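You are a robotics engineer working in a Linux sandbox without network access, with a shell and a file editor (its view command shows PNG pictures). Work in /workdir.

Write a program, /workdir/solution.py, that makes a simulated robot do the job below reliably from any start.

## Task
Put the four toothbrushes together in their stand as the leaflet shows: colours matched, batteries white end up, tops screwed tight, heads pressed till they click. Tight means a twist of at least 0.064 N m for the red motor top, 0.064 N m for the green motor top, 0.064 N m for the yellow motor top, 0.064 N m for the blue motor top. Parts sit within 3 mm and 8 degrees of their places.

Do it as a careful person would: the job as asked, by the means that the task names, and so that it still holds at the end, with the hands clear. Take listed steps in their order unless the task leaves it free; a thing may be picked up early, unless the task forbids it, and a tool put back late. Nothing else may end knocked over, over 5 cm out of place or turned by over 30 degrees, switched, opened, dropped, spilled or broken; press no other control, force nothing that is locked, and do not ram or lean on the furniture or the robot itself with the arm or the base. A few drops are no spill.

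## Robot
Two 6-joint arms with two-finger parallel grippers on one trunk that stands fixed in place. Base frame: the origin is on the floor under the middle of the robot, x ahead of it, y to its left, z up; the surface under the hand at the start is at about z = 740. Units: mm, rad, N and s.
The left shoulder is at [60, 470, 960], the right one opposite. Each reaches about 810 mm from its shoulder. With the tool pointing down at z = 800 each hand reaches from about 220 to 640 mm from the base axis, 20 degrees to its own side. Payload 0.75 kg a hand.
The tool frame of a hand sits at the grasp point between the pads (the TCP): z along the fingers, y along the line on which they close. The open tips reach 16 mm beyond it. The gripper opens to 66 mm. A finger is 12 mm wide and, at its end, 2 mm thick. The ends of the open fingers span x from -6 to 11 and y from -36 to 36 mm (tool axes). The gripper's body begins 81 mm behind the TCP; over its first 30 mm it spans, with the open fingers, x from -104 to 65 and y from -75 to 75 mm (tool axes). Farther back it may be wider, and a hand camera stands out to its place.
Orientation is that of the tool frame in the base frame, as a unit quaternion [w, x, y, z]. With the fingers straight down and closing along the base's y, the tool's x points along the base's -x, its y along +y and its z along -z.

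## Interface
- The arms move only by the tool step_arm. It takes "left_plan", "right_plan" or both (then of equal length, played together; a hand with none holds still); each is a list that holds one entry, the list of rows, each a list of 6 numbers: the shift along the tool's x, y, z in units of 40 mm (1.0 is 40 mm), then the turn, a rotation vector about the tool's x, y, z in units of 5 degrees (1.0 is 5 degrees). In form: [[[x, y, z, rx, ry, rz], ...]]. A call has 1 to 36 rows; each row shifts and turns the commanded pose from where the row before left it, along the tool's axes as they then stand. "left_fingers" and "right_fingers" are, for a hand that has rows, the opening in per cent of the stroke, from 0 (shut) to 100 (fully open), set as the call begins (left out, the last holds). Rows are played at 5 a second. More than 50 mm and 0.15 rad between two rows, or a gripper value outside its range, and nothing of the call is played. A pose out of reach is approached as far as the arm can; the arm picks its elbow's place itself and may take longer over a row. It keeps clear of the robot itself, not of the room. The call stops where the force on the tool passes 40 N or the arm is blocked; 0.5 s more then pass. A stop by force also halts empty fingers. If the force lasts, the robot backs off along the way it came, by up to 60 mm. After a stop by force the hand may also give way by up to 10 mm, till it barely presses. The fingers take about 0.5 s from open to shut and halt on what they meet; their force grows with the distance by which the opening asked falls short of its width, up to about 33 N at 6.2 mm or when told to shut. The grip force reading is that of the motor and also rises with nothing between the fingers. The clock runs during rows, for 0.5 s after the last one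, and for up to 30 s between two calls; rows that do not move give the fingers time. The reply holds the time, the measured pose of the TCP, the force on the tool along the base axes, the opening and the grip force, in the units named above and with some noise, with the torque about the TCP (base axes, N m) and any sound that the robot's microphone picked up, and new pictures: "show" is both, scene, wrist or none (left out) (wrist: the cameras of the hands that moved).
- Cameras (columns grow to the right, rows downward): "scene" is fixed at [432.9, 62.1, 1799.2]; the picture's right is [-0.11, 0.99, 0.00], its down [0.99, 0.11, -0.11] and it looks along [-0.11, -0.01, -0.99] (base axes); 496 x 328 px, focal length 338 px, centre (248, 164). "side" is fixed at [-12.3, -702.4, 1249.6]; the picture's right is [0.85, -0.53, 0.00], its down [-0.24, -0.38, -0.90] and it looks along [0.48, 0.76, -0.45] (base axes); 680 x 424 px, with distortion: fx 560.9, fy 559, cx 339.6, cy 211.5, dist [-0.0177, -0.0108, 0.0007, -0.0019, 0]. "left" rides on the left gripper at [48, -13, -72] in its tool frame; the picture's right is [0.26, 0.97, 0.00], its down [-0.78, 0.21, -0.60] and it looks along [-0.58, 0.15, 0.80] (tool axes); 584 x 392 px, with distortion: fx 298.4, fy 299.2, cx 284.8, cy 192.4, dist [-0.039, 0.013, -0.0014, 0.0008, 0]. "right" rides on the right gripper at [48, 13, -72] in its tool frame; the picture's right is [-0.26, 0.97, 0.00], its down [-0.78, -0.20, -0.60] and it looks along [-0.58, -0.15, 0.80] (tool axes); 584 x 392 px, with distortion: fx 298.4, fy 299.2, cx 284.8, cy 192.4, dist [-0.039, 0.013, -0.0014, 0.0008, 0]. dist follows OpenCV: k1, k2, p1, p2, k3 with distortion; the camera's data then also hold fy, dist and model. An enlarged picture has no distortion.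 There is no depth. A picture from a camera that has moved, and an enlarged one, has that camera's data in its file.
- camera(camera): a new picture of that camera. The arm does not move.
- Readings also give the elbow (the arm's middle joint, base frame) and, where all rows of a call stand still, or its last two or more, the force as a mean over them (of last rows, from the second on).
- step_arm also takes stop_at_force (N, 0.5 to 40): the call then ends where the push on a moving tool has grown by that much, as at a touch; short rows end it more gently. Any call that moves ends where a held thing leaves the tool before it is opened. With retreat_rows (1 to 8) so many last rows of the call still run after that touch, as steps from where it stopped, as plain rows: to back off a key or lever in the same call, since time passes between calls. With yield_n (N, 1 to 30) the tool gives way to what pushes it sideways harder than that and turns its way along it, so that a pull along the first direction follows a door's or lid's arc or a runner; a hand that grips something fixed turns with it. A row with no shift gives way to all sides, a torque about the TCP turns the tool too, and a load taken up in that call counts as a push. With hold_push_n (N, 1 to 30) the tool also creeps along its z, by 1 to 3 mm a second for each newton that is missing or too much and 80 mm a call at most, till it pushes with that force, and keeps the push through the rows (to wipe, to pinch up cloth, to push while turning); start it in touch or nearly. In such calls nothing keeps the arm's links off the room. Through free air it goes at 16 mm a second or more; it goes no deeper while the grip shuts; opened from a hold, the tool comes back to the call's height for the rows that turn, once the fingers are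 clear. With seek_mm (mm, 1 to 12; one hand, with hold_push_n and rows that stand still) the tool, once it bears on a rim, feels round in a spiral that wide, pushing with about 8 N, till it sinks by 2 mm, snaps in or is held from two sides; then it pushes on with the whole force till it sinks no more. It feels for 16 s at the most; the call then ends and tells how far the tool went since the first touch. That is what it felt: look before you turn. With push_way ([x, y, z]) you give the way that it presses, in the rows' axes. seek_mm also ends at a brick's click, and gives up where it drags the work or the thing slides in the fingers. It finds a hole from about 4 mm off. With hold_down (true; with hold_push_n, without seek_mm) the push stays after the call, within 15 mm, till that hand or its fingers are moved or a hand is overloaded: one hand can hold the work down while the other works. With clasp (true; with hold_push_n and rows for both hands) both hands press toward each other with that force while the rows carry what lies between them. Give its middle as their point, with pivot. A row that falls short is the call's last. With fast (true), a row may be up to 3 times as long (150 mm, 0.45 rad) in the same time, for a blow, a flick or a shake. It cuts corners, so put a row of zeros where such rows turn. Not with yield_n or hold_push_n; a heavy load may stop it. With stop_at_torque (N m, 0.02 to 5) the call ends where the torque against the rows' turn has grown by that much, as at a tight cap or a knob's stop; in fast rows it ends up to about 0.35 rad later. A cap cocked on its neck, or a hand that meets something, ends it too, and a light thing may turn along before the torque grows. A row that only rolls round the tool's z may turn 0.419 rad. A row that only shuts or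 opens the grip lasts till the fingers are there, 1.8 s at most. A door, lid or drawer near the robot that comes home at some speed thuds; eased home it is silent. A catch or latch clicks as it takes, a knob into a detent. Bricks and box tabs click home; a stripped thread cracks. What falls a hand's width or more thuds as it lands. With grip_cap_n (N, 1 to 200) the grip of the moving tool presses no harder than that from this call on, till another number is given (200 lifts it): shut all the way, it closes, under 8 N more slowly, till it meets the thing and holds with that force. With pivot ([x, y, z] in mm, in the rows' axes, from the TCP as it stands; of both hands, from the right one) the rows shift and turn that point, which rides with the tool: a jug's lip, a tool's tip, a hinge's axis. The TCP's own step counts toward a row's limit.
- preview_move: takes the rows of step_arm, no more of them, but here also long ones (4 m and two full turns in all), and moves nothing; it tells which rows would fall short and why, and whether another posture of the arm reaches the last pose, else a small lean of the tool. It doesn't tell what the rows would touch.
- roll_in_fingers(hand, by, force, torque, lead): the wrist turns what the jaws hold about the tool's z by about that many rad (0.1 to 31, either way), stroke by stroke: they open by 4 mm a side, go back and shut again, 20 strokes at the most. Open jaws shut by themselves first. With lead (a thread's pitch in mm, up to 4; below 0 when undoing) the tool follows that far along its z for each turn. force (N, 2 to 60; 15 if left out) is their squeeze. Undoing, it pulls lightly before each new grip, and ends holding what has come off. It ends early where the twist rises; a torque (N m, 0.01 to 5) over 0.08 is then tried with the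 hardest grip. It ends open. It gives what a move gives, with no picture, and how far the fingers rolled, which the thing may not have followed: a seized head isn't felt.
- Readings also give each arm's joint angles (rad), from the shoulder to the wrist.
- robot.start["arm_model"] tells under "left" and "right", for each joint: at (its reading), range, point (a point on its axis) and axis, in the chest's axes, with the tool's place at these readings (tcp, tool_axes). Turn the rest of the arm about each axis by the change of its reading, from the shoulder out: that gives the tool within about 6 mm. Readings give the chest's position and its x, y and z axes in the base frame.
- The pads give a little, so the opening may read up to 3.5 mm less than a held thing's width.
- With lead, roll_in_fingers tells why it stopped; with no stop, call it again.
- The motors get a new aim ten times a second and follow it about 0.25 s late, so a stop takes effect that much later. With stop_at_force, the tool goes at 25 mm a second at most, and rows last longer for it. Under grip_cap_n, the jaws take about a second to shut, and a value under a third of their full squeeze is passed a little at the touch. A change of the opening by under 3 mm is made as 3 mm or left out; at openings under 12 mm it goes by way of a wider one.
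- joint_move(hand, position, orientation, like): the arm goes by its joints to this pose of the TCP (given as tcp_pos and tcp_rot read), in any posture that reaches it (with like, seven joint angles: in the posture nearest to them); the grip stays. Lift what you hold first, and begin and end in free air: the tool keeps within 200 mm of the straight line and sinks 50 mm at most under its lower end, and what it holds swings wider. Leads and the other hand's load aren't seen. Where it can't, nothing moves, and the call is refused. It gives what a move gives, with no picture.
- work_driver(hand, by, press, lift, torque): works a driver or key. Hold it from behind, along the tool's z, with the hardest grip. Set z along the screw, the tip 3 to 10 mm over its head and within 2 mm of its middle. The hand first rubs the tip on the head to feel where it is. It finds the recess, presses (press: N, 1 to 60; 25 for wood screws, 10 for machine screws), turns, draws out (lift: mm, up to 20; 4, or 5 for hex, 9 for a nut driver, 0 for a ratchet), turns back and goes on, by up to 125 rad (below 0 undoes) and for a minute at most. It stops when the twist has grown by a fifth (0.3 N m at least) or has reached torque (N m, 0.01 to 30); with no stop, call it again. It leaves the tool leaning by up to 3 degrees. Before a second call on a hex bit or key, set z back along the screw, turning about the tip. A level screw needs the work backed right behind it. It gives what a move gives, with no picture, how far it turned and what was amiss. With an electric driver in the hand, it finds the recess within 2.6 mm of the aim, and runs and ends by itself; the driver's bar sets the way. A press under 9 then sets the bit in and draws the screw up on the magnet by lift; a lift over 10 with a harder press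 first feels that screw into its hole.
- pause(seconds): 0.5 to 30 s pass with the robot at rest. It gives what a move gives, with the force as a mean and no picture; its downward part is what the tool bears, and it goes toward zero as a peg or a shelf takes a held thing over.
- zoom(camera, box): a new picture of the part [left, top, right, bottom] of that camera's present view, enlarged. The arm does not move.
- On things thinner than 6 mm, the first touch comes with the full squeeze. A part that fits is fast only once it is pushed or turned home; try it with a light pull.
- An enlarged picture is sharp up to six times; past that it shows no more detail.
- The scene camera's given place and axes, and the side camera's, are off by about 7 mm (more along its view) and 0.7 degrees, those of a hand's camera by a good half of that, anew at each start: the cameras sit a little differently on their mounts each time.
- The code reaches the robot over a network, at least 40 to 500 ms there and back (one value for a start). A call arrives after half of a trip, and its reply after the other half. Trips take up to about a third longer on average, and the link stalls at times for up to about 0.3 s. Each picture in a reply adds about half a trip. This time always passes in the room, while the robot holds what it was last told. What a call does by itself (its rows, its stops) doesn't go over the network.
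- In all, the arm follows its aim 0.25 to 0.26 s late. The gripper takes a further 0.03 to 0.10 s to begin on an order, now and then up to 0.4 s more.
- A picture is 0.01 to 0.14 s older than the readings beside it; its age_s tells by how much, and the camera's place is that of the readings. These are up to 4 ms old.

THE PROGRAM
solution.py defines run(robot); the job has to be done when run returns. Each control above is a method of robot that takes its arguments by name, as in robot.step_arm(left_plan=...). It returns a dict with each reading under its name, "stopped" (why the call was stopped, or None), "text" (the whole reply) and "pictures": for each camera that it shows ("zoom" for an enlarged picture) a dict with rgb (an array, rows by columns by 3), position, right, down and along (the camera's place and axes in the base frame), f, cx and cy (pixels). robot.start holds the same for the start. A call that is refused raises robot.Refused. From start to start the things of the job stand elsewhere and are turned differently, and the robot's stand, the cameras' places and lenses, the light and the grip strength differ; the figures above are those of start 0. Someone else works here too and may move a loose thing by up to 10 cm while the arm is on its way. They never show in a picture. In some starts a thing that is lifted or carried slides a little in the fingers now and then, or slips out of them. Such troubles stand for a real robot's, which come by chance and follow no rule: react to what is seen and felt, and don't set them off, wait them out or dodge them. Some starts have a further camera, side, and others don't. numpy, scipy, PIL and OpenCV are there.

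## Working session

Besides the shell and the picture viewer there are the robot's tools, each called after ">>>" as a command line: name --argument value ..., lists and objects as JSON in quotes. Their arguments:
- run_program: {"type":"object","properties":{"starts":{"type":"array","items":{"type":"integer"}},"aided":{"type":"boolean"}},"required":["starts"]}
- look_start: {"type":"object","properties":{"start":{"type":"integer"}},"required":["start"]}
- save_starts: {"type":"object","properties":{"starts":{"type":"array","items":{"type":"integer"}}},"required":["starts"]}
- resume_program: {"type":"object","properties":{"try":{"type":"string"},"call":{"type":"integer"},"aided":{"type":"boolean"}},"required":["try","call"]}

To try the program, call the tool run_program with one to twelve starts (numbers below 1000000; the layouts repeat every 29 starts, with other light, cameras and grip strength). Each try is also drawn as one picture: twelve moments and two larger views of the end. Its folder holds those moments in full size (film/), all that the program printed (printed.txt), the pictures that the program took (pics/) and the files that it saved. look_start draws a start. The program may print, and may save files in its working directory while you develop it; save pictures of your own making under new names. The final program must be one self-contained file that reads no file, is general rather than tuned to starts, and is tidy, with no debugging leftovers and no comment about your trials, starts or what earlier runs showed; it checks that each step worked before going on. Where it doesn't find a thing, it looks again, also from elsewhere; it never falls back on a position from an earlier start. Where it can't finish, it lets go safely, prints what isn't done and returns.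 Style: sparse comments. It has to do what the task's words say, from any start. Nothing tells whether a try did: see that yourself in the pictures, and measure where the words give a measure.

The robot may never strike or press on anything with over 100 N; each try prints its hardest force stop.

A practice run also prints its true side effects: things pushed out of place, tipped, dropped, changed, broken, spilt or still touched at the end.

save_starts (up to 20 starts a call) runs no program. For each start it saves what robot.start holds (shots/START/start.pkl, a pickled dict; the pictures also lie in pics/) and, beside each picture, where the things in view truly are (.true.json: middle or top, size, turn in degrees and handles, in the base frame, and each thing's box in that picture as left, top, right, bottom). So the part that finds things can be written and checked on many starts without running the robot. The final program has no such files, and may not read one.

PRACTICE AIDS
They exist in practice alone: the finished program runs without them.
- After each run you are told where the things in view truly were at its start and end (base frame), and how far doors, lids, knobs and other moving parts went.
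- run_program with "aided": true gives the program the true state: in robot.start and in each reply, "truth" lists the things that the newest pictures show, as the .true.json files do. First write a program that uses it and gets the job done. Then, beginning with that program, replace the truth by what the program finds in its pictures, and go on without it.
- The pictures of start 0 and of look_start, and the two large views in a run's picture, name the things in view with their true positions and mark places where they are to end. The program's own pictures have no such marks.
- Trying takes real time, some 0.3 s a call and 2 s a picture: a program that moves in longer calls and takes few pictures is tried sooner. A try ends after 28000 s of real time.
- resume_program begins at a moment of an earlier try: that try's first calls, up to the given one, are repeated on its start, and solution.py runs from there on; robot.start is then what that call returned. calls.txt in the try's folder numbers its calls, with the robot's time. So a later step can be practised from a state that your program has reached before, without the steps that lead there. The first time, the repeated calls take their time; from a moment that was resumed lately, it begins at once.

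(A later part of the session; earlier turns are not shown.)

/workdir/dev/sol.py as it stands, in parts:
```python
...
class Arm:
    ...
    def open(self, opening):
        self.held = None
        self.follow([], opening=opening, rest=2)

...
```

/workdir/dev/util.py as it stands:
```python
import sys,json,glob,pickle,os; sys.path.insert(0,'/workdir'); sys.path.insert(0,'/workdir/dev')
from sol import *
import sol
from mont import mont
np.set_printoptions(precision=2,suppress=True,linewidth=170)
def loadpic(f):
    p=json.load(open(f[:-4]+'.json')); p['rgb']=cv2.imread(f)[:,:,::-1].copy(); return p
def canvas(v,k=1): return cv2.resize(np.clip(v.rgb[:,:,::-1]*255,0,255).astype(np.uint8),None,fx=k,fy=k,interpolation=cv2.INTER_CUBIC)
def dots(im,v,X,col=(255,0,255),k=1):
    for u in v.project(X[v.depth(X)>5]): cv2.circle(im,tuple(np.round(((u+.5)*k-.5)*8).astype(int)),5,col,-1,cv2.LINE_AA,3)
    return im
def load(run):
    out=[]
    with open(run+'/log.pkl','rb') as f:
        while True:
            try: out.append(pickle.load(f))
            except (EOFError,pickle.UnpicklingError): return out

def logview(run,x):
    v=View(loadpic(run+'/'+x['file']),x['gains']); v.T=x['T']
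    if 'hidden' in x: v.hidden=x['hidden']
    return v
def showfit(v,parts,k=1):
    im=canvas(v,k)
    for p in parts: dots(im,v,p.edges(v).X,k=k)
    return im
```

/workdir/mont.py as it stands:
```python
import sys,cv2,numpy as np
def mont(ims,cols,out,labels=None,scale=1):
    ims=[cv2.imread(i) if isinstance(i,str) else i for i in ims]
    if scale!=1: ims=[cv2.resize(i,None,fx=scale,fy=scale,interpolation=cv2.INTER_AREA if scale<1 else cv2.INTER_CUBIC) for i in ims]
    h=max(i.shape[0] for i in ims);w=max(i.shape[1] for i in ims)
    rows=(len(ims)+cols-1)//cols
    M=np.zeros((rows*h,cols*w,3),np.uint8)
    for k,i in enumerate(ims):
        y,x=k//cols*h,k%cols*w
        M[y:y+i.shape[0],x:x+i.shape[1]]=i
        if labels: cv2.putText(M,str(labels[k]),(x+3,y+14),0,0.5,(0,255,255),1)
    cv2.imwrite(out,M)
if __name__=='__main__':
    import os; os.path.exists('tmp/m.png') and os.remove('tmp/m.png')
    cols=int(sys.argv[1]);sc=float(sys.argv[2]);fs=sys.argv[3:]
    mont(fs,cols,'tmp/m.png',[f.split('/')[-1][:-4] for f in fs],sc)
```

```bash
cd /workdir && sed -n '26,150p' runs/027_start5/log.txt | cut -c1-250; tail -1 runs/027_start5/log.txt
```

```text
[43 119s] found 20 of 20 blue top[ 464 -119  790]t0 yellow top[ 472 -230  763]t90 green top[460 230 790]t0 red top[491 420 754]t88 blue handle[ 608 -230  780]t0 yellow handle[ 579 -182  780]t0 green handle[592 334 780]t0 red handle[460 289 790]t1 bat
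[43 119s] plan blue handle right cost 2.21 take 10 give 10 open 35.80 tip s 48.15 
[43 119s] === MOUNT handle blue brush
[43 119s]  plan blue handle right cost 2.21 take 10 give 10 open 35.80 tip s 48.15 
[44 146s]  view 061_right unlocated
[45 146s]  measure blue handle True moved [-6.3 -1.4  5. ] tilt 2 nudge [ 0.  0. -4.] [0.37, 0.37, 0.21, 0.38, 0.34, 0.19, 0.51, 0.78] TRUE [594.0, -229.0, 780.0] t0 y161.0
[45 146s]  plan blue handle right cost 1.68 take 10 give 10 open 35.80 tip s 48.15 
[50 153s]  settle [0.6 1.1 2.6] -> [ 1.7 -0.2  2.4] miss 1.73 n 3
[51 154s]  settle [-0.4  0.4 -0.1] -> [-0.4  0.4 -0.1] miss 0.51 n 0
[52 156s]  closed 24.40 23.40
[53 157s]  insert
[54 161s]   view 073_right innov [0.4 0.2 0.6] nudge [0.3 0.1 0.4]
[55 161s]   held foot [-0.1  0.1  9.7] turn [ 0.  -2.1 -0. ] [0.65, 0.84]
[57 164s]   view 077_right innov [-0.   0.1  0.1] nudge [0.2 0.1 0.4]
[58 164s]   held foot [-0.1 -0.1 -0.1] turn [ 0.2 -0.3 -0. ] [0.92]
[61 167s]   settle [-1.5 -0.1 -2.8] -> [0.1 0.1 0.8] miss 0.21 n 2
[62 171s]   bear 2.50  moved [  0.7   1.5 -29.7] foot [440.9 -36.5   0.5] F [0.2, -0.1, 11.3] Tq [-0.3, 0.27, -0.05]
[65 178s]   view 086_right innov [-0.1 -0.   0.2] nudge [-0.1 -0.   0.1]
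[66 178s]  inspect handle [0.5 0.5 0.5] [-0.3 -0.1  0.7] [0.79, 0.74, 0.57] TRUE [433.0, -34.0, 798.0] t0 y124.0
[66 178s] plan red handle left cost 1.91 take -10 give -10 open 35.80 tip s 48.15 
[66 178s] === MOUNT handle red brush
[66 178s]  plan red handle left cost 1.91 take -10 give -10 open 35.80 tip s 48.15 
[68 190s]  view 090_left unlocated
[69 190s]   refind red handle True [458.7 290.  790.3]
[69 190s]  measure red handle False moved [-1.6  1.3  0.1] tilt 1 nudge [0. 0. 0.] [0.25, 0.35, 0.14, 0.34, 0.38, 0.26, 0.93, 0.07] TRUE [455.0, 293.0, 790.0] t0 y-90.0
[69 190s]  plan red handle left cost 1.46 take -10 give -10 open 35.80 tip s 48.15 
[70 194s]  view 092_left unlocated
[71 194s]   refind red handle True [458.8 290.1 790.2]
[71 194s]  measure red handle False moved [ 0.1  0.1 -0.1] tilt 1 nudge [0. 0. 0.] [0.29, 0.29, 0.13, 0.39, 0.41, 0.12, 0.91, 0.37] TRUE [455.0, 293.0, 790.0] t0 y-90.0
[71 194s]  plan red handle left cost 1.45 take -10 give -10 open 35.80 tip s 48.15 
[72 197s]  view 094_left unlocated
[73 197s]   refind red handle True [458.9 290.  789.9]
[73 197s]  measure red handle False moved [ 0.  -0.1 -0.3] tilt 0 nudge [0. 0. 0.] [0.31, 0.29, 0.35, 0.1, 0.38, 0.26, 0.94, 0.37] TRUE [455.0, 293.0, 790.0] t0 y-90.0
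[73 197s]  plan red handle left cost 1.46 take -10 give -10 open 35.80 tip s 48.15 
[74 200s]  view 097_left unlocated
[75 200s]   refind red handle True [458.6 290.  790.5]
[75 200s]  measure red handle False moved [-0.3 -0.   0.6] tilt 1 nudge [0. 0. 0.] [0.3, 0.3, 0.12, 0.27, 0.39, 0.29, 0.92, 0.39] TRUE [455.0, 293.0, 790.0] t0 y-90.0
[75 200s]  plan red handle left cost 1.45 take -10 give -10 open 35.80 tip s 48.15 
[76 204s]  view 099_left unlocated
[77 204s]  measure red handle True moved [-11.8  -8.7 -19.1] tilt 77 nudge [0.  0.  3.4] [0.29, 0.28, 0.14, 0.41, 0.38, 0.27, 0.42, 0.69] TRUE [455.0, 293.0, 790.0] t0 y-90.0
[77 204s]  plan red handle left cost 4.80 take -50 give -50 open 35.80 tip s 51.57 
[77 204s]  !! mount no grasp of the red handle was settled on
[77 204s] PRINT Trying again: no grasp of the red handle was settled on.
[77 204s] let_go
[77 204s] === MOUNT handle red brush
[77 204s]  plan red handle left cost 4.80 take -50 give -50 open 35.80 tip s 51.57 
[78 210s]  view 101_left unlocated
[79 210s]  measure red handle True moved [12.7  7.7 18.7] tilt 0 nudge [0.  0.  0.1] [0.14, 0.23, 0.15, 0.91, 0.2, 0.2, 0.95, 0.81] TRUE [455.0, 293.0, 790.0] t0 y-90.0
[79 210s]  plan red handle left cost 1.86 take -10 give -10 open 35.80 tip s 48.15 
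[80 216s]  view 104_left unlocated
[81 216s]  measure red handle True moved [-0.9  0.9  0. ] tilt 0 nudge [ 0.   0.  -0.9] [0.93, 0.3, 0.34, 0.31, 0.95, 0.59, 0.0, 0.92] TRUE [455.0, 293.0, 790.0] t0 y-90.0
[81 216s]  plan red handle left cost 1.48 take -10 give -10 open 35.80 tip s 48.15 
[83 220s]  settle [ 0.8 -0.  -0.1] -> [ 0.8 -0.  -0.1] miss 0.78 n 0
[84 221s]  settle [ 0.3 -0.1  0.6] -> [ 0.3 -0.1  0.6] miss 0.33 n 0
[85 223s]  closed 24.40 22.90
[86 224s]  insert
[87 228s]   view 112_left innov [-0.2  0.4  0.8] nudge [-0.1  0.3  0.5]
[88 228s]   held foot [-0.  -1.   1.6] turn [ 0.6 -0.1  0.1] [0.88]
[90 231s]   view 115_left innov [-0.1  0.1  0.1] nudge [-0.1  0.2  0.5]
[91 231s]   held foot [0.2 0.1 0.4] turn [-0.1 -0.  -0. ] [0.85]
[92 232s]   settle [ 0.6  0.3 -0.1] -> [ 0.6  0.3 -0.1] miss 0.42 n 0
[93 236s]   bear 2.50  moved [  1.2  -0.7 -25.3] foot [438.9 147.1   5.8] F [1.6, -1.8, 2.2] Tq [0.11, 0.17, 0.01]
[94 254s]    > ['the left tool went since the first touch: [-3.1, -0.4, -0.5]']
[94 254s]   bear 4 4 moved [-3.6 -0.4 -5.3] foot [436.3 147.    0.5] F [19.8, -7.6, 4.6] Tq [0.11, -0.02, 0.03]
[97 259s]   view 124_left innov [0.1 0.3 0.1] nudge [0.1 0.2 0.1]
[98 259s]  inspect handle [2.8 0.2 1.3] [-0.3 -2.4  0.5] [0.88, 0.92, 0.31] TRUE [434.0, 152.0, 798.0] t0 y-101.0
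[98 259s] plan green handle left cost 1.85 take 0 give 0 open 35.80 tip s 48.00 
[98 259s] === MOUNT handle green brush
[98 259s]  plan green handle left cost 1.85 take 0 give 0 open 35.80 tip s 48.00 
[99 264s]  view 126_left unlocated
[100 264s]  measure green handle True moved [-4.5  0.7  0.4] tilt 2 nudge [0.  0.  0.4] [0.56, 0.29, 0.21, 0.2, 0.03, 0.03, 0.63, 0.0] TRUE [584.0, 336.0, 780.0] t0 y56.0
[100 264s]  plan green handle left cost 1.43 take 0 give 0 open 35.80 tip s 48.00 
[102 269s]  settle [-0.5 -0.6  1.9] -> [-0.5 -0.6  1.9] miss 0.70 n 0
[103 270s]  settle [ 0.2 -0.1 -0.1] -> [ 0.2 -0.1 -0.1] miss 0.19 n 0
[104 271s]  closed 24.80 23.00
[105 273s]  insert
[106 277s]   view 134_left innov [0.  0.4 0.4] nudge [0.  0.3 0.3]
[107 277s]   held foot [ 2.7  0.5 -0.2] turn [-0.8  1.9  0. ] [0.69, 0.48, 0.44, 0.69, 0.69, 0.21, 0.38, 0.06, 0.64]
[109 280s]   view 137_left innov [0.2 0.1 0. ] nudge [0.1 0.4 0.2]
[110 280s]   held foot [ 0.2 -0.1  0.2] turn [ 0.1  0.2 -0. ] [0.55, 0.37, 0.3, 0.56, 0.48, 0.28, 0.3, 0.25, 0.49]
[117 288s]   settle [ 0.5 -1.2  1.2] -> [ 0.4 -1.2  1.2] miss 1.75 n 6
[118 292s]   bear 2.50  moved [ 7.9 -7.5 -1.4] foot [448.5  77.4  28.5] F [2.1, -2.2, 6.9] Tq [0.25, 0.17, -0.02]
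[119 303s]    > ['the left tool went since the first touch: [-9.3, -1.6, -1.0]']
[119 303s]   bear 4 4 moved [-9.4 -1.8 -0.8] foot [439.2  75.7  27.7] F [8.8, -9.0, 8.0] Tq [0.01, 0.03, 0.01]
[122 307s]   view 152_left innov [ 0.  0. -0.] nudge [0.1 0.3 0.2]
[123 307s]   held foot [ 0.1 -0.3 -1.2] turn [ 0.4  0.2 -0. ] [0.56, 0.31, 0.39, 0.54, 0.56, 0.32, 0.26, 0.06, 0.56]
[130 316s]   settle [-3.   1.8 -6.5] -> [-0.2  0.5  2. ] miss 0.40 n 6
[131 319s]   bear 2.50  moved [ -0.    0.  -28.3] foot [438.8  85.6   0.7] F [0.9, 0.3, 10.2] Tq [0.23, 0.22, 0.02]
[134 326s]   view 165_left innov [-0.3  0.3 -0.2] nudge [-0.3  0.2 -0.2]
[135 326s]  inspect handle None None [0.0, 0.0, 0.01] None
[135 326s]  !! mount the green handle is not in its place
[135 326s] PRINT Trying again: the green handle is not in its place.
[135 326s] let_go
[135 326s] === MOUNT handle green brush
[135 326s]  survey
[137 337s]   view 168_right innov [-0.1 -0.2 -0.6] nudge [-0.1 -0.1 -0.6]
[138 340s]   view 169_right innov [-0.6  0.1 -0.7] nudge [-0.5  0.1 -0.6]
[139 344s]   view 171_right innov [ 0.1 -0.   0.3] nudge [ 0.1 -0.   0.3]
[140 347s]   view 172_right innov [-0.1  0.5 -0.1] nudge [-0.1  0.4 -0. ]
[141 350s]   view 173_right unlocated
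[142 354s]   view 174_right unlocated
[144 362s]   view 177_left innov [ 0.   0.2 -0.4] nudge [ 0.   0.1 -0.3]
[145 365s]   view 178_left innov [-0.6 -0.  -0.3] nudge [-0.5 -0.  -0.3]
[146 370s]   view 179_left innov [ 0.1  0.2 -0.2] nudge [ 0.1  0.2 -0.2]
[147 373s]   view 180_left innov [-0.  -2.4 -0.1] nudge [ 0.1 -2.3 -0.1]
[148 376s]   view 181_left unlocated
[149 379s]   view 182_left innov [ 0.5 -1.5 -0. ] nudge [ 0.3 -1.3  0. ]
[157 383s]  found 17 of 18 blue top[ 466 -119  790]t0 yellow top[ 475 -232  763]t91 green top[461 229 790]t0 red top[491 421 754]t88 yellow handle[ 581 -182  780]t0 green handle[439  85 826]t0 battery[393 345 775]t0 battery[345  -6 775]t0 battery[ 43
[157 383s]  plan green handle left cost 2.26 take -20 give -20 open 35.80 tip s 48.60 
[158 409s]  view 192_left innov [-0.3 -0.2  0.4] nudge [-0.2  0.1  0.3]
[159 409s]   refind green handle True [438.7  85.6 801.1]
[159 409s]  measure green handle False moved [ -0.6   0.4 -25. ] tilt 1 nudge [-0.2  0.1  0.3] [0.14, 0.2, 0.12, 0.13, 0.07, 0.11, 0.95, 0.14] TRUE [433.0, 88.0, 798.0] t0 y3.0
[159 409s]  plan green handle left cost 2.23 take -20 give -20 open 35.80 tip s 48.60 
[160 413s]  view 195_left innov [-0.   0.3  0.8] nudge [-0.1  0.3  0.7]
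[161 413s]   refind green handle False [438.7  85.6 801.1]
[161 413s]   !! measure the green handle is not where it was
[161 413s]  !! mount the green handle is not where it was
[161 413s] PRINT Trying again: the green handle is not where it was.
[161 413s] let_go
[161 413s] === MOUNT handle green brush
[161 413s]  survey
[163 424s]   view 198_right innov [ 0.2 -0.5 -0.7] nudge [ 0.2 -0.4 -0.7]
[164 427s]   view 199_right innov [-0.9  0.1  0. ] nudge [-0.8  0.1  0. ]
[165 431s]   view 200_right unlocated
[166 434s]   view 202_right innov [0.1 0.2 0.6] nudge [0.1 0.2 0.5]
[632 1620s] END wall 2113.17 cpu 248.79
```

View /workdir/runs/027_start5/film.png

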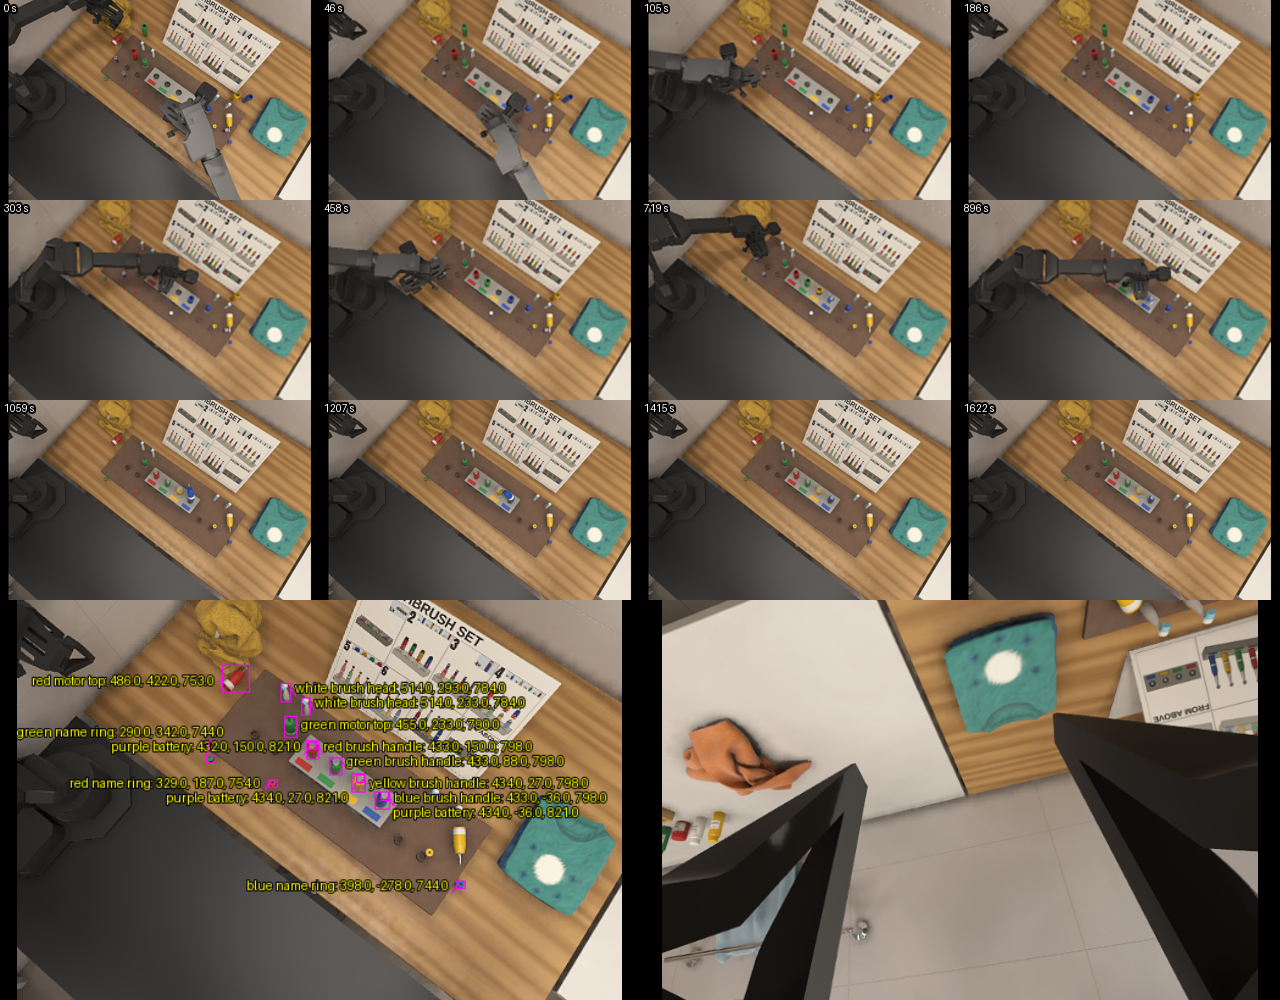

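```bash
cd /workdir && cat > dev/fv.py <<'E'
# fv.py RUN SCALE COLS n[:tag] ...  shows logged fits
from util import *
run=glob.glob('/workdir/runs/'+sys.argv[1]+'*')[0]; L=load(run); k=float(sys.argv[2]); cols=int(sys.argv[3]); ims=[]
for a in sys.argv[4:]:
    n,_,tag=a.partition(':')
    if tag=='pic':
        im=cv2.imread(run+'/'+[x for x in L if x['kind']=='call' and x['n']==int(n)][0]['file']); cv2.putText(im,a,(5,20),0,.6,(255,255,255),2); ims.append(im); continue
    for x in L:
        if x['kind']=='fit' and x['n']==int(n) and (x['tag']==tag or not tag and x['tag']!='held0'):
            v=logview(run,x); im=showfit(v,x['parts']); cv2.putText(im,f"{n} {x['tag']}",(5,20),0,.6,(255,255,255),2); ims.append(im)
ims=[cv2.resize(i,(int(584*k),int(392*k)),interpolation=cv2.INTER_AREA) for i in ims]
while len(ims)%cols: ims.append(0*ims[0])
cv2.imwrite('/workdir/tmp/m.png',np.vstack([np.hstack(ims[i:i+cols]) for i in range(0,len(ims),cols)]))
E
cat > lv <<'E'
#!/bin/bash
# lv RUN from to [grep -v pattern]
awk -v a=$2 -v b=$3 '{n=substr($1,2)+0} n>=a&&n<=b' /workdir/runs/$1*/log.txt | grep -v "${4:-xxxx}" | cut -c1-${W:-210}
E
chmod +x lv
python3 - <<'E'
s=open('/workdir/dev/util.py').read()
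s=s.replace("if 'hidden' in x: v.hidden=x['hidden']","if 'hidden' in x: v.hidden=np.unpackbits(x['hidden'])[:v.hidden.size].reshape(v.hidden.shape).astype(v.hidden.dtype)")
open('/workdir/dev/util.py','w').write(s)
E
export OMP_NUM_THREADS=1 OPENBLAS_NUM_THREADS=1; python3 dev/fv.py 027_start5 0.7 3 68:pic 69 77 45 55:held 107:held 110:held 134:pic 135:pic; cat src/50_finding.py | sed -n '1,45p;100,168p'
```

```text
# ---------------------------------------------------------------- finding things

def grid(x, y, spacing):
    return np.mgrid[x[0]:x[1]:spacing, y[0]:y[1]:spacing, 0:1].reshape(3, -1).T


def around(point, radius, spacing):
    return grid(*(point[:2, None] + [-radius, radius]), spacing)


class Evidence:
    """The colours that some views show beside the things that are known."""

    def __init__(self, views, known=()):
        self.views, self.free, self.layers = views, [], {}
        for view in views:
            mask = view.hidden.copy()
            for thing in known:
                thing.paint(view, mask, 1)
            self.free.append(np.float32(mask == 0))

    def share(self, name, middles, offsets, normals=None):
        """For each middle, the share of the points around it that are seen in a colour."""
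        total = np.zeros((len(middles), 2))
        for k, view in enumerate(self.views):
            inside = np.flatnonzero(view.frames(view.project(middles), -view.f * norm(offsets).max() / 300))
            if (k, name) not in self.layers:
                self.layers[k, name] = cv2.merge([self.free[k] * view.map(name), self.free[k]])
            for chunk in np.array_split(inside, len(inside) // 20000 + 1) if len(inside) else ():
                v = (np.float32((middles[chunk] - view.eye) @ view.T[:3, :3])[:, None]
                     + np.float32(offsets @ view.T[:3, :3]))
                uv = v[..., :2] * (view.f / np.maximum(v[..., 2:], 1)) + view.centre
                seen = cv2.remap(self.layers[k, name], np.float32(uv), None, cv2.INTER_NEAREST)
                weight = np.ones(seen.shape[:2]) if normals is None else 2 * ramp(
                    unit(view.eye - middles[chunk]) @ normals.T, 0.1, 0.4)
                total[chunk] += (weight[:, None] @ seen)[:, 0] / len(offsets)
        return total[:, 0] / (total[:, 1] + 0.15 * np.sqrt(len(self.views)) + len(self.views) / 30)


class Leaflet:
    """The leaflet that leans back behind the mat; its pose is that of its lower edge."""
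    HALF, BACK, HIGH = 210, 145, 262


    def distance(self, X):
        cells = np.clip(np.round((X - self.CORNER) / self.CELL), 0, np.subtract(self.SIZE, 1)).astype(int)
        return self.field[cells[..., 0], cells[..., 1], cells[..., 2]]


def rests(kind):
    """The ways in which a part can rest, and how likely each is."""
    yaws = rot_z(np.arange(0, 360, 15) * DEG)
    lying = yaws @ rot_y(np.pi / 2)
    ways = {'head': [(yaws[::2], 1)] + [(lying[::2] @ rot_z(a * DEG), 0.6) for a in (0, 110, 250)],
            'ring': [(yaws[:1], 1), (lying[:12:2], 0.85), (yaws[::2] @ rot_y(50 * DEG), 0.8)],
            'top': [(yaws[:1], 1), (lying, 1)]}.get(kind, [(yaws[:1], 1), (lying, 1), ([DOWN], 0.7)])
    return [(R, odds) for group, odds in ways for R in group]


def guesses(part, evidence, spots, stand):
    """Poses of rest at the spots that explain the colours in the views, the best first."""
    X, normals, names = part.surface()
    found, likely, hull = [], {}, part.hull()
    spots = spots + np.outer(stand.ground(spots), UP)
    for R, odds in rests(part.kind):
        low, high = (hull @ R[2]).min(), (hull @ R[2]).max()
        # the lower flank of a standing part mirrors the table
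        true_colour = (X @ R[2] > low + 0.4 * (high - low)) | (names == 'light') | (high - low < 40)
        key = X[true_colour & (names == part.colour)].mean(0)
        height = key @ R[2] - low
        level = round(height / 4)
        if level not in likely:
            out = np.vstack([circle(0, 1, count=4)[0], [UP] if height < 20 else np.zeros((0, 3))])
            score = evidence.share(part.colour, spots + height * UP, 4 * out, out)
            best = np.argsort(-score)[:300]
            likely[level] = spots[best[score[best] > 0.1]]
        middles, score = likely[level] + height * UP, 1
        for name in set(names):
            own = true_colour & (names == name)
            share = evidence.share(name, middles, (X[own] - key) @ R.T, normals[own] @ R.T)
            score = score * share ** (1 if name == part.colour else 0.5)
        found += [(odds * score[k], odds, pose(R, middles[k] - R @ key)) for k in np.argsort(-score)[:25]]
    return sorted(found, key=lambda guess: -guess[0])


def resting(part, shift, lift):
    """What is known of a part that rests somewhere near its present pose."""
    lean = 0.3 if abs(part.axis[2]) > 0.99 else 8
    return certainty([shift, shift, lift, lean, lean, 15])


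def search(kind, colour, views, spots, stand, others, known=(), guess=None):
    """The part that the views show best at one of the spots, and its score."""
    evidence = Evidence(views, [stand, *others, *known])
    best, tried = (None, 0.1), []
    found = guesses(Part(kind, colour, np.eye(4)), evidence, spots, stand)
    if guess and found and norm(apply(found[0][2], guess.length / 2 * UP) - guess.middle) < 20:
        found.insert(0, (found[0][0], found[0][1], guess.T))
    for score, odds, T in found:
        part = Part(kind, colour, T)
        if len(tried) == (6 if kind != 'ring' else 10) or np.sqrt(score * odds) < best[1]:
            break
        if any(norm(part.middle - p) < 12 and part.axis @ a > 0.85 for p, a in tried[bool(guess):]):
            continue
        tried.append((part.middle, part.axis))
        sharp = [view.f / norm(view.eye - part.middle) * view.shows(view.project(part.hull())).mean() ** 2
                 for view in views]
        clear = [views[k] for k in np.argsort(sharp)[::-1][:4] if sharp[k] > 0.1]
        share = fit_part(part, clear, resting(part, 5, 2), (5, 3, 2, 1.2), others)
        if np.sqrt(score * odds) * share > best[1]:
            best = (part, np.sqrt(score * odds) * share)
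    return best[ WARN:0@0.492] global loadsave.cpp:275 findDecoder imread_('/workdir/runs/027_start5/090_left.png'): can't open/read file: check file path/integrity
[ WARN:0@0.639] global loadsave.cpp:275 findDecoder imread_('/workdir/runs/027_start5/165_left.png'): can't open/read file: check file path/integrity
[ WARN:0@0.639] global loadsave.cpp:275 findDecoder imread_('/workdir/runs/027_start5/166_zoom.png'): can't open/read file: check file path/integrity
Traceback (most recent call last):
  File "/workdir/dev/fv.py", line 11, in <module>
    ims=[cv2.resize(i,(int(584*k),int(392*k)),interpolation=cv2.INTER_AREA) for i in ims]
         ~~~~~~~~~~^^^^^^^^^^^^^^^^^^^^^^^^^^^^^^^^^^^^^^^^^^^^^^^^^^^^^^^^
cv2.error: OpenCV(4.12.0) /io/opencv/modules/imgproc/src/resize.cpp:4208: error: (-215:Assertion failed) !ssize.empty() in function 'resize'
```

View /workdir/tmp/m.png

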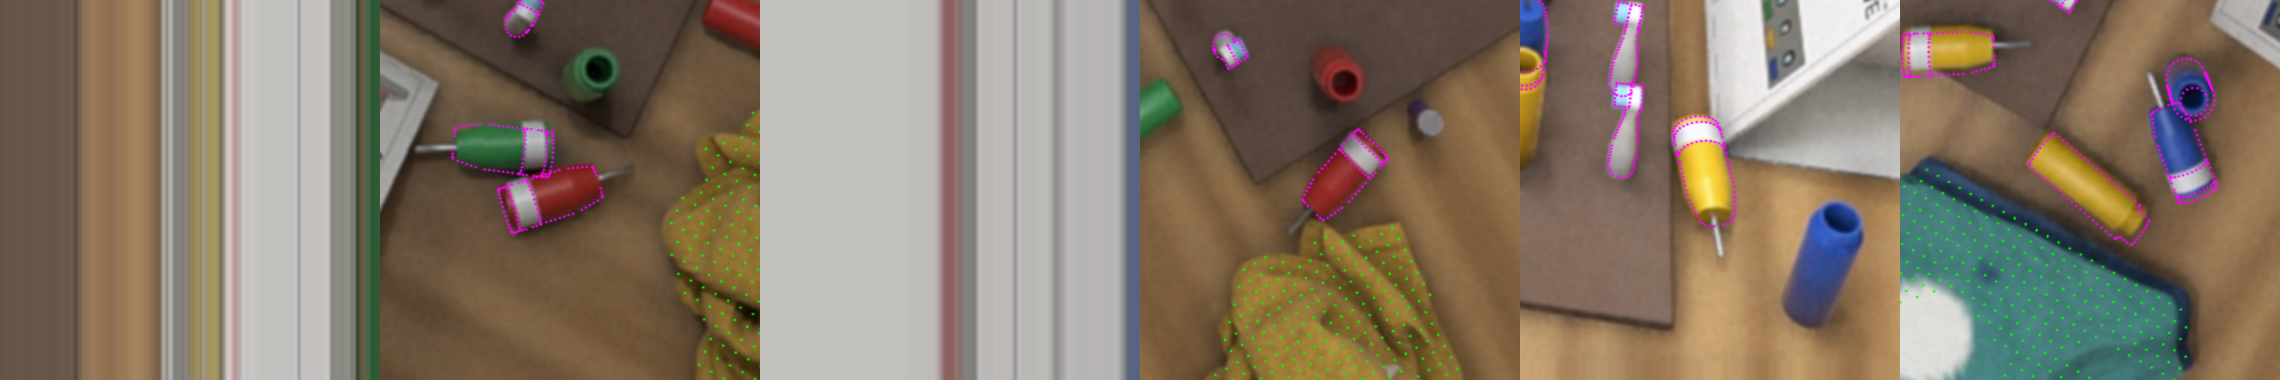

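```bash
cd /workdir && sed -i "s|cv2.imread(run+'/'+\[x|cv2.imread(run+'/pics/'+[x|" dev/fv.py && export OMP_NUM_THREADS=1 OPENBLAS_NUM_THREADS=1; python3 dev/fv.py 027_start5 0.7 3 68:pic 69 77 45 55:held 107:held 110:held 134:pic 135:pic
```

```text
(no output)
```

View /workdir/tmp/m.png

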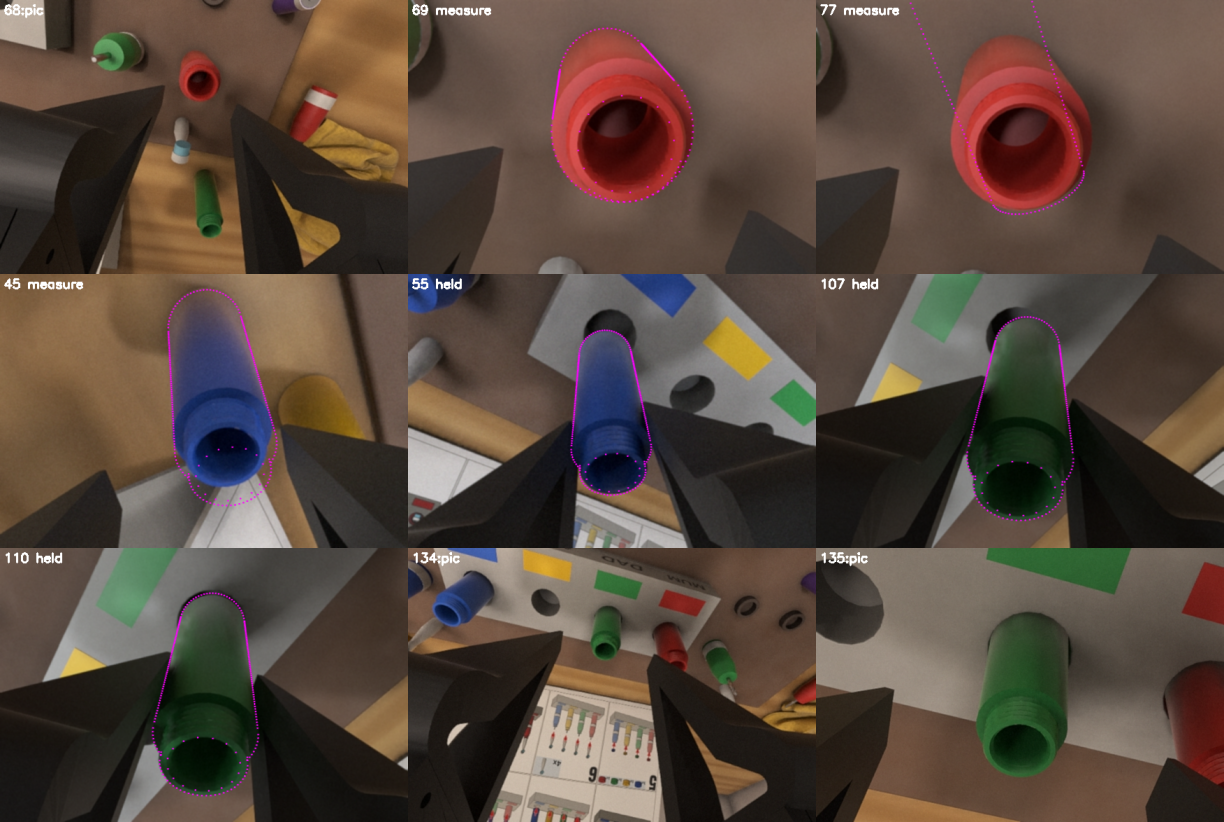

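```bash
cd /workdir && ./lv 027_start5 185 440 'view\|plan\|insert$\|closed' | grep -v 'settle.* n [012]$' | cut -c1-175
```

```text
[185 497s]  measure green handle True moved [ -0.6  -0.2 -22. ] tilt 0 nudge [-0.2  0.2  4.5] [0.97, 0.09, 0.97] TRUE [433.0, 88.0, 798.0] t0 y3.0
[194 516s]   held foot [-16.9  -0.8  -9.1] turn [  0.6 -16.5   0.3] [0.7, 0.7, 0.62, 0.77]
[197 520s]   held foot [-0.9 -0.8 -0.5] turn [ 0.5 -0.8  0.4] [0.72]
[200 526s]   bear 2.50  moved [-0.  -0.2 -1.8] foot [439.1  86.2  28.8] F [-2.0, 3.4, 4.9] Tq [-0.08, 0.01, -0.06]
[201 534s]    > ['the left tool went since the first touch: [2.9, 9.2, -0.6]']
[201 534s]   bear 4 4 moved [ 2.7  9.4 -0.6] foot [441.9  95.8  28.2] F [-5.4, 9.5, 3.8] Tq [-0.03, -0.08, -0.12]
[205 538s]   held foot [-3.7  4.7  9.6] turn [-2.5  0.4 -1.9] [0.54, 0.65, 0.62, 0.29, 0.46, 0.55, 0.45, 0.26, 0.66]
[208 545s]   bear 2.50  moved [ -0.2   0.  -14.7] foot [439.1  85.7  17.2] F [-0.9, -0.2, 5.8] Tq [0.02, 0.13, 0.04]
[209 553s]    > ['the left tool went since the first touch: [0.9, -3.6, -27.6]', 'stopped in row 3 (left hand): it sank and bears again, or is held from two sides; the command
[209 553s]   bear 4 4 moved [  0.7  -3.8 -27.3] foot [439.9  82.6 -10. ] F [-2.8, 4.8, 0.7] Tq [-0.12, -0.02, -0.12]
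[213 562s]  inspect handle [ 3.  -1.   0.8] [-0.5 -2.6  0.5] [0.68, 0.67, 0.21] TRUE [434.0, 89.0, 798.0] t0 y172.0
[213 562s] === MOUNT handle yellow brush
[216 574s]  measure yellow handle True moved [-4.1  0.1  0.1] tilt 1 nudge [0.  0.  0.1] [0.9, 0.88, 0.24, 0.23, 0.26, 0.93, 0.73, 0.0] TRUE [568.0, -181.0, 780.0] t0 y-109.0
[224 584s]  settle [1.6 0.7 1.8] -> [0.7 1.1 0.3] miss 1.28 n 3
[228 592s]   held foot [-1.6  1.  -1.9] turn [-0.3 -1.9  0.1] [0.9]
[231 596s]   held foot [ 0.  -0.1  0.2] turn [ 0.   0.7 -0. ] [0.9]
[238 604s]   settle [-1.  -2.6 -9.3] -> [-0.2  0.7  1. ] miss 0.81 n 6
[239 607s]   bear 2.50  moved [  0.9   1.1 -28.5] foot [440.5  24.4   1.5] F [-1.2, -3.0, 9.9] Tq [-0.02, 0.01, 0.0]
[243 616s]  inspect handle [ 0.1  0.8 -0.2] [ 0.8 -0.   1.1] [0.54, 0.19, 0.18] TRUE [434.0, 27.0, 798.0] t0 y-16.0
[243 616s] === MOUNT battery blue brush
[245 625s]  measure battery True moved [-0.3 -0.6  0. ] tilt 0 nudge [0.  0.  0.6] [0.88, 0.87, 0.87, 0.93, 0.85, 0.84] TRUE [421.0, -230.0, 775.0] t0 y78.0
[253 639s]   held foot [ 0.6  0.3 -3.8] turn [ 1.1 -1.6 -0.2] [0.78]
[253 639s]   brush off [0.2 0.7 0. ] lean [-0.   0.2] nudge [-0.1  0.1  0.2] [0.92]
[256 642s]   held foot [-2.5 -0.5 -1.2] turn [ 0.9 -4.3 -0.1] [0.47, 0.39, 0.64, 0.62, 0.33, 0.49, 0.36, 0.66, 0.31]
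[256 642s]   brush off [0.2 0.7 0.4] lean [-0.2  0.1] nudge [-0.   0.1  0.2] [0.93]
[258 647s]   bear 2.50  moved [  2.6   1.6 -13.7] foot [442.9 -35.6  70.8] F [-4.7, -5.2, 3.8] Tq [0.06, -0.12, -0.01]
[262 652s]   held foot [4.9 0.3 5.2] turn [-0.8 11.1  0.2] [0.53, 0.54, 0.53, 0.52, 0.34, 0.52, 0.34, 0.1, 0.43]
[262 652s]   brush off [-0.8 -0.6  0.4] lean [-0.4 -0. ] nudge [-0.   0.1  0.3] [0.9]
[269 660s]   settle [ 0.5  0.5 -4.1] -> [-0.3  0.7  0.2] miss 0.70 n 6
[270 664s]   bear 2.50  moved [ 7.2  6.  -3.9] foot [448.1 -31.4  79.6] F [1.9, 2.0, 6.9] Tq [-0.09, 0.02, 0.0]
[271 681s]    > ['the right tool went since the first touch: [-1.8, 1.7, -0.4]']
[271 681s]   bear 4 2.50 moved [-1.8  1.7 -0.3] foot [446.3 -29.8  79.3] F [-5.6, -8.7, 4.4] Tq [0.01, -0.07, -0.03]
[275 684s]   held foot [-3.   0.2 -2.3] turn [-0.6 -5.3  0.2] [0.43, 0.44, 0.49, 0.56, 0.33, 0.49, 0.34, 0.56, 0.32]
[275 684s]   brush off [-0.7 -0.5  0.4] lean [-0.3  0. ] nudge [-0.  -0.   0.2] [0.92]
[282 693s]   settle [ 0.6  1.5 12.6] -> [ 0.8 -0.1  1. ] miss 1.02 n 6
[283 696s]   bear 2.50  moved [  4.5   3.5 -12.2] foot [443.7 -33.7  70.3] F [1.3, 1.5, 5.4] Tq [-0.21, 0.26, 0.0]
[284 701s]    > ['the right tool went since the first touch: [0.5, 0.0, -16.3]', 'stopped in row 3 (right hand): it sank and bears again, or is held from two sides; the comman
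[284 701s]   bear 4 2.50 moved [  0.5   0.3 -16.4] foot [444.3 -33.4  53.9] F [-2.2, -2.1, 2.7] Tq [0.01, -0.11, 0.0]
[288 708s]  inspect battery [-0.9 -0.8  0.4] [ 0.1 -0.3  0.7] [0.73, 0.71, 0.02] TRUE [433.0, -36.0, 821.0] t0 y-29.0
[288 708s] === MOUNT battery red brush
[291 719s]  measure battery True moved [-0.8  0.1  0. ] tilt 0 nudge [0.  0.  0.7] [0.82, 0.83, 0.83, 0.73] TRUE [390.0, 351.0, 775.0] t0 y71.0
[298 731s]   held foot [ 0.3 -0.3 -1. ] turn [-0.3 -0.4 -0.1] [0.88]
[298 731s]   brush off [-3.7  0.4  0.7] lean [4.2 0.6] nudge [-0.2 -0.   0.3] [0.89]
[301 734s]   held foot [ 0.5 -0.1 -1. ] turn [-0.3 -0.1 -0.1] [0.89]
[301 734s]   brush off [-3.2  0.9  1. ] lean [3.6 0.4] nudge [-0.1  0.   0.4] [0.9]
[305 741s]   bear 2.50  moved [ 3.3 -2.1 -2.4] foot [443.5 146.3  83. ] F [7.8, -7.4, 5.2] Tq [0.2, 0.14, 0.02]
[309 745s]   held foot [ 0.2 -0.1 -0.8] turn [-0.  -0.2 -0. ] [0.87]
[309 745s]   brush off [-3.   0.5  1.2] lean [3.3 0.7] nudge [-0.2  0.   0.2] [0.92]
[316 753s]   settle [ 0.2 -0.4 -1.4] -> [-0.2 -0.3  0.3] miss 0.35 n 6
[317 757s]   bear 2.50  moved [ 0.5 -0.3 -0.2] foot [439.7 149.2  83.5] F [-3.1, 2.1, 6.9] Tq [0.14, 0.11, -0.02]
[318 762s]    > ['the left tool went since the first touch: [0.9, -2.6, -30.5]', 'stopped in row 3 (left hand): it sank and bears again, or is held from two sides; the command
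[318 762s]   bear 4 2.50 moved [  1.1  -2.5 -30.3] foot [441.  146.6  53.1] F [0.6, 0.6, 5.2] Tq [-0.01, -0.08, 0.01]
[322 768s]  inspect battery [-2.6 -1.  -0.9] [-0.8  2.7  2. ] [0.57, 0.54, 0.26] TRUE [432.0, 151.0, 821.0] t0 y77.0
[322 768s] === MOUNT battery green brush
[324 773s]  measure battery True moved [ 0.3 -0.1  0.4] tilt 0 nudge [0.  0.  0.4] [0.87, 0.43, 0.87, 0.81, 0.67] TRUE [355.0, 275.0, 775.0] t0 y-173.0
[331 788s]   held foot [-1.2  0.2  2. ] turn [-0.3  0.1 -0.1] [0.88]
[331 788s]   brush off [-1.7 -1.6  0.7] lean [2.4 1.5] nudge [-0.3 -0.3  0.3] [0.79]
[334 790s]   held foot [ 0.1  0.3 -0. ] turn [-0.2  0.  -0. ] [0.89]
[334 790s]   brush off [-5.3 -5.7  1.2] lean [5. 5.] nudge [-0.3 -0.3  0.3] [0.7]
[338 798s]   bear 2.50  moved [ 4.7 -5.8 -6.3] foot [445.7  78.7  79.2] F [4.9, -3.7, 8.5] Tq [0.18, 0.18, 0.02]
[342 802s]   held foot [-0.1 -0.3  0. ] turn [ 0.1 -0.1  0. ] [0.89]
[342 802s]   brush off [ -9.2 -12.2   2.7] lean [ 7.4 11.4] nudge [-0.5 -0.2  0.6] [0.69]
[346 807s]   settle [-0.8 -0.1 -2.7] -> [-0.1 -0.1 -1.2] miss 0.07 n 3
[347 811s]   bear 2.50  moved [ 5.4 -5.5 -4.8] foot [445.6  80.3  80.3] F [7.3, -5.1, 8.7] Tq [0.2, 0.17, 0.0]
[348 828s]    > ['the left tool went since the first touch: [-0.5, 0.6, -0.3]']
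[348 828s]   bear 4 2.50 moved [-0.8  0.8 -0.3] foot [444.7  81.   80. ] F [-6.4, 6.7, 0.7] Tq [0.0, 0.08, 0.0]
[352 832s]   held foot [-0.1 -0.1  0.2] turn [0.4 0.2 0.1] [0.86]
[352 832s]   brush off [-10.  -12.3   2.3] lean [ 6.3 10.3] nudge [-0.3  0.   0.8] [0.59]
[355 838s]   bear 2.50  moved [ 3.8 -2.8 -9.7] foot [441.2  82.   73.6] F [2.7, -2.7, 2.0] Tq [0.2, 0.08, 0.02]
[356 850s]    > ['the left tool went since the first touch: [1.0, 3.7, -5.3]', 'stopped in row 3 (left hand): it sank and bears again, or is held from two sides; the commanded
[356 850s]   bear 4 2.50 moved [ 1.7  4.  -6.2] foot [442.7  86.   67.5] F [-2.5, 2.0, 1.3] Tq [0.03, -0.13, 0.02]
[360 858s]  inspect battery [-9.2 -4.4  1.9] [ -6.7   9.  -30.1] [0.7, 0.74, 0.63] TRUE [433.0, 88.0, 821.0] t0 y55.0
[360 858s] === MOUNT battery yellow brush
[362 863s]  measure battery True moved [-0.5 -0.1  0. ] tilt 0 nudge [-0.   0.8 -1.2] [0.87, 0.87, 0.87] TRUE [338.0, -2.0, 775.0] t0 y-130.0
[367 870s]  settle [ 0.5 -0.8  0.9] -> [-0.8  0.2 -2.4] miss 1.19 n 3
[373 879s]   held foot [-0.4 -0.4 -0.3] turn [-0.4  0.   0.1] [0.92]
[373 879s]   brush off [-0.5  0.7  0.6] lean [ 0.4 -0.8] nudge [-0.7  0.2 -0.2] [0.89]
[376 882s]   held foot [0.1 0.1 0.8] turn [ 0.2  0.4 -0. ] [0.89]
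[376 882s]   brush off [-0.6  1.   1.1] lean [ 0.3 -0.8] nudge [-0.5  0.2 -0.1] [0.9]
[383 890s]   settle [-1.1  0.8 -3.7] -> [-0.4  0.2 -2.2] miss 0.69 n 6
[384 894s]   bear 2.50  moved [ 4.5 -6.  -6.6] foot [445.8  15.7  79.8] F [3.7, -4.2, 5.8] Tq [-0.02, 0.06, -0.01]
[388 898s]   held foot [-0.  -0.1 -0.6] turn [-0.1 -0.2  0. ] [0.92]
[388 898s]   brush off [-0.8  1.   1.3] lean [ 0.4 -0.8] nudge [-0.6  0.2 -0.2] [0.89]
[391 905s]   bear 2.50  moved [ 4.5 -4.8 -5.6] foot [445.3  17.5  80.2] F [5.8, -7.1, 5.3] Tq [0.07, -0.03, 0.01]
[392 922s]    > ['the left tool went since the first touch: [1.3, -1.3, -1.3]']
[392 922s]   bear 4 2.50 moved [ 1.1 -1.6 -1.3] foot [447.4  14.7  79.1] F [7.3, -7.4, 14.1] Tq [0.15, 0.13, -0.02]
[396 926s]   held foot [ 2.4  0.2 -1.7] turn [-0.5  4.   0.1] [0.9]
[396 926s]   brush off [-0.8  1.1  1.3] lean [ 0.2 -0.5] nudge [-0.4  0.2 -0.3] [0.91]
[402 933s]   settle [ 1.   0.2 -1.2] -> [-0.3  0.1  1.5] miss 0.30 n 5
[403 937s]   bear 2.50  moved [  2.2  -2.  -32.5] foot [441.6  22.   50.2] F [2.4, -3.2, 12.2] Tq [0.38, 0.3, 0.01]
[407 943s]  inspect battery [-0.6  0.4  1.2] [0.2 0.2 0.7] [0.67, 0.52, 0.53] TRUE [434.0, 27.0, 821.0] t0 y-138.0
[407 943s] === MOUNT top blue brush
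[410 956s]  measure blue top True moved [-2.1 -1.3  0. ] tilt 0 nudge [-0.2 -0.  -0.2] [0.92, 0.93, 0.93, 0.85, 0.86, 0.0] 
[415 964s]  settle [3.1 0.4 1.7] -> [-0.4 -0.7 -0. ] miss 0.79 n 3
[419 968s]  settle [2.  1.3 0.7] -> [-0.  -0.   1.5] miss 0.05 n 3
[423 974s]   held foot [-0.3  0.4  0.7] turn [ 0.1  0.  -0. ] [0.78]
[423 974s]   brush off [-0.5  0.2  0.3] lean [-0.6 -0.5] nudge [-0.2  0.2  0.1] [0.76]
[426 978s]   held foot [0.2 0.  0. ] turn [-0. -0.  0.] [0.78]
[426 978s]   brush off [-0.5  0.2  0.3] lean [0. 0.] nudge [-0.2  0.3  0.2] [0.79]
[430 984s]   bear 2.50  moved [ 0.8  1.1 -3.5] foot [440.5 -36.5  79.6] F [0.3, 0.1, 6.6] Tq [0.1, -0.13, 0.06]
[431 1001s]    > ['the right tool went since the first touch: [1.5, -4.4, -2.8]']
[431 1001s]   bear 4 4 moved [ 1.7 -4.6 -2.9] foot [441.9 -41.1  76.7] F [-6.0, -5.3, -0.5] Tq [0.41, -0.12, -0.01]
[435 1008s]  inspect top None None [0.25, 0.27, 0.07] None
[435 1008s]  !! mount the blue top is not in its place
[435 1008s] PRINT Trying again: the blue top is not in its place.
[435 1008s] let_go
[435 1008s] === MOUNT top blue brush
[435 1008s]  survey
```

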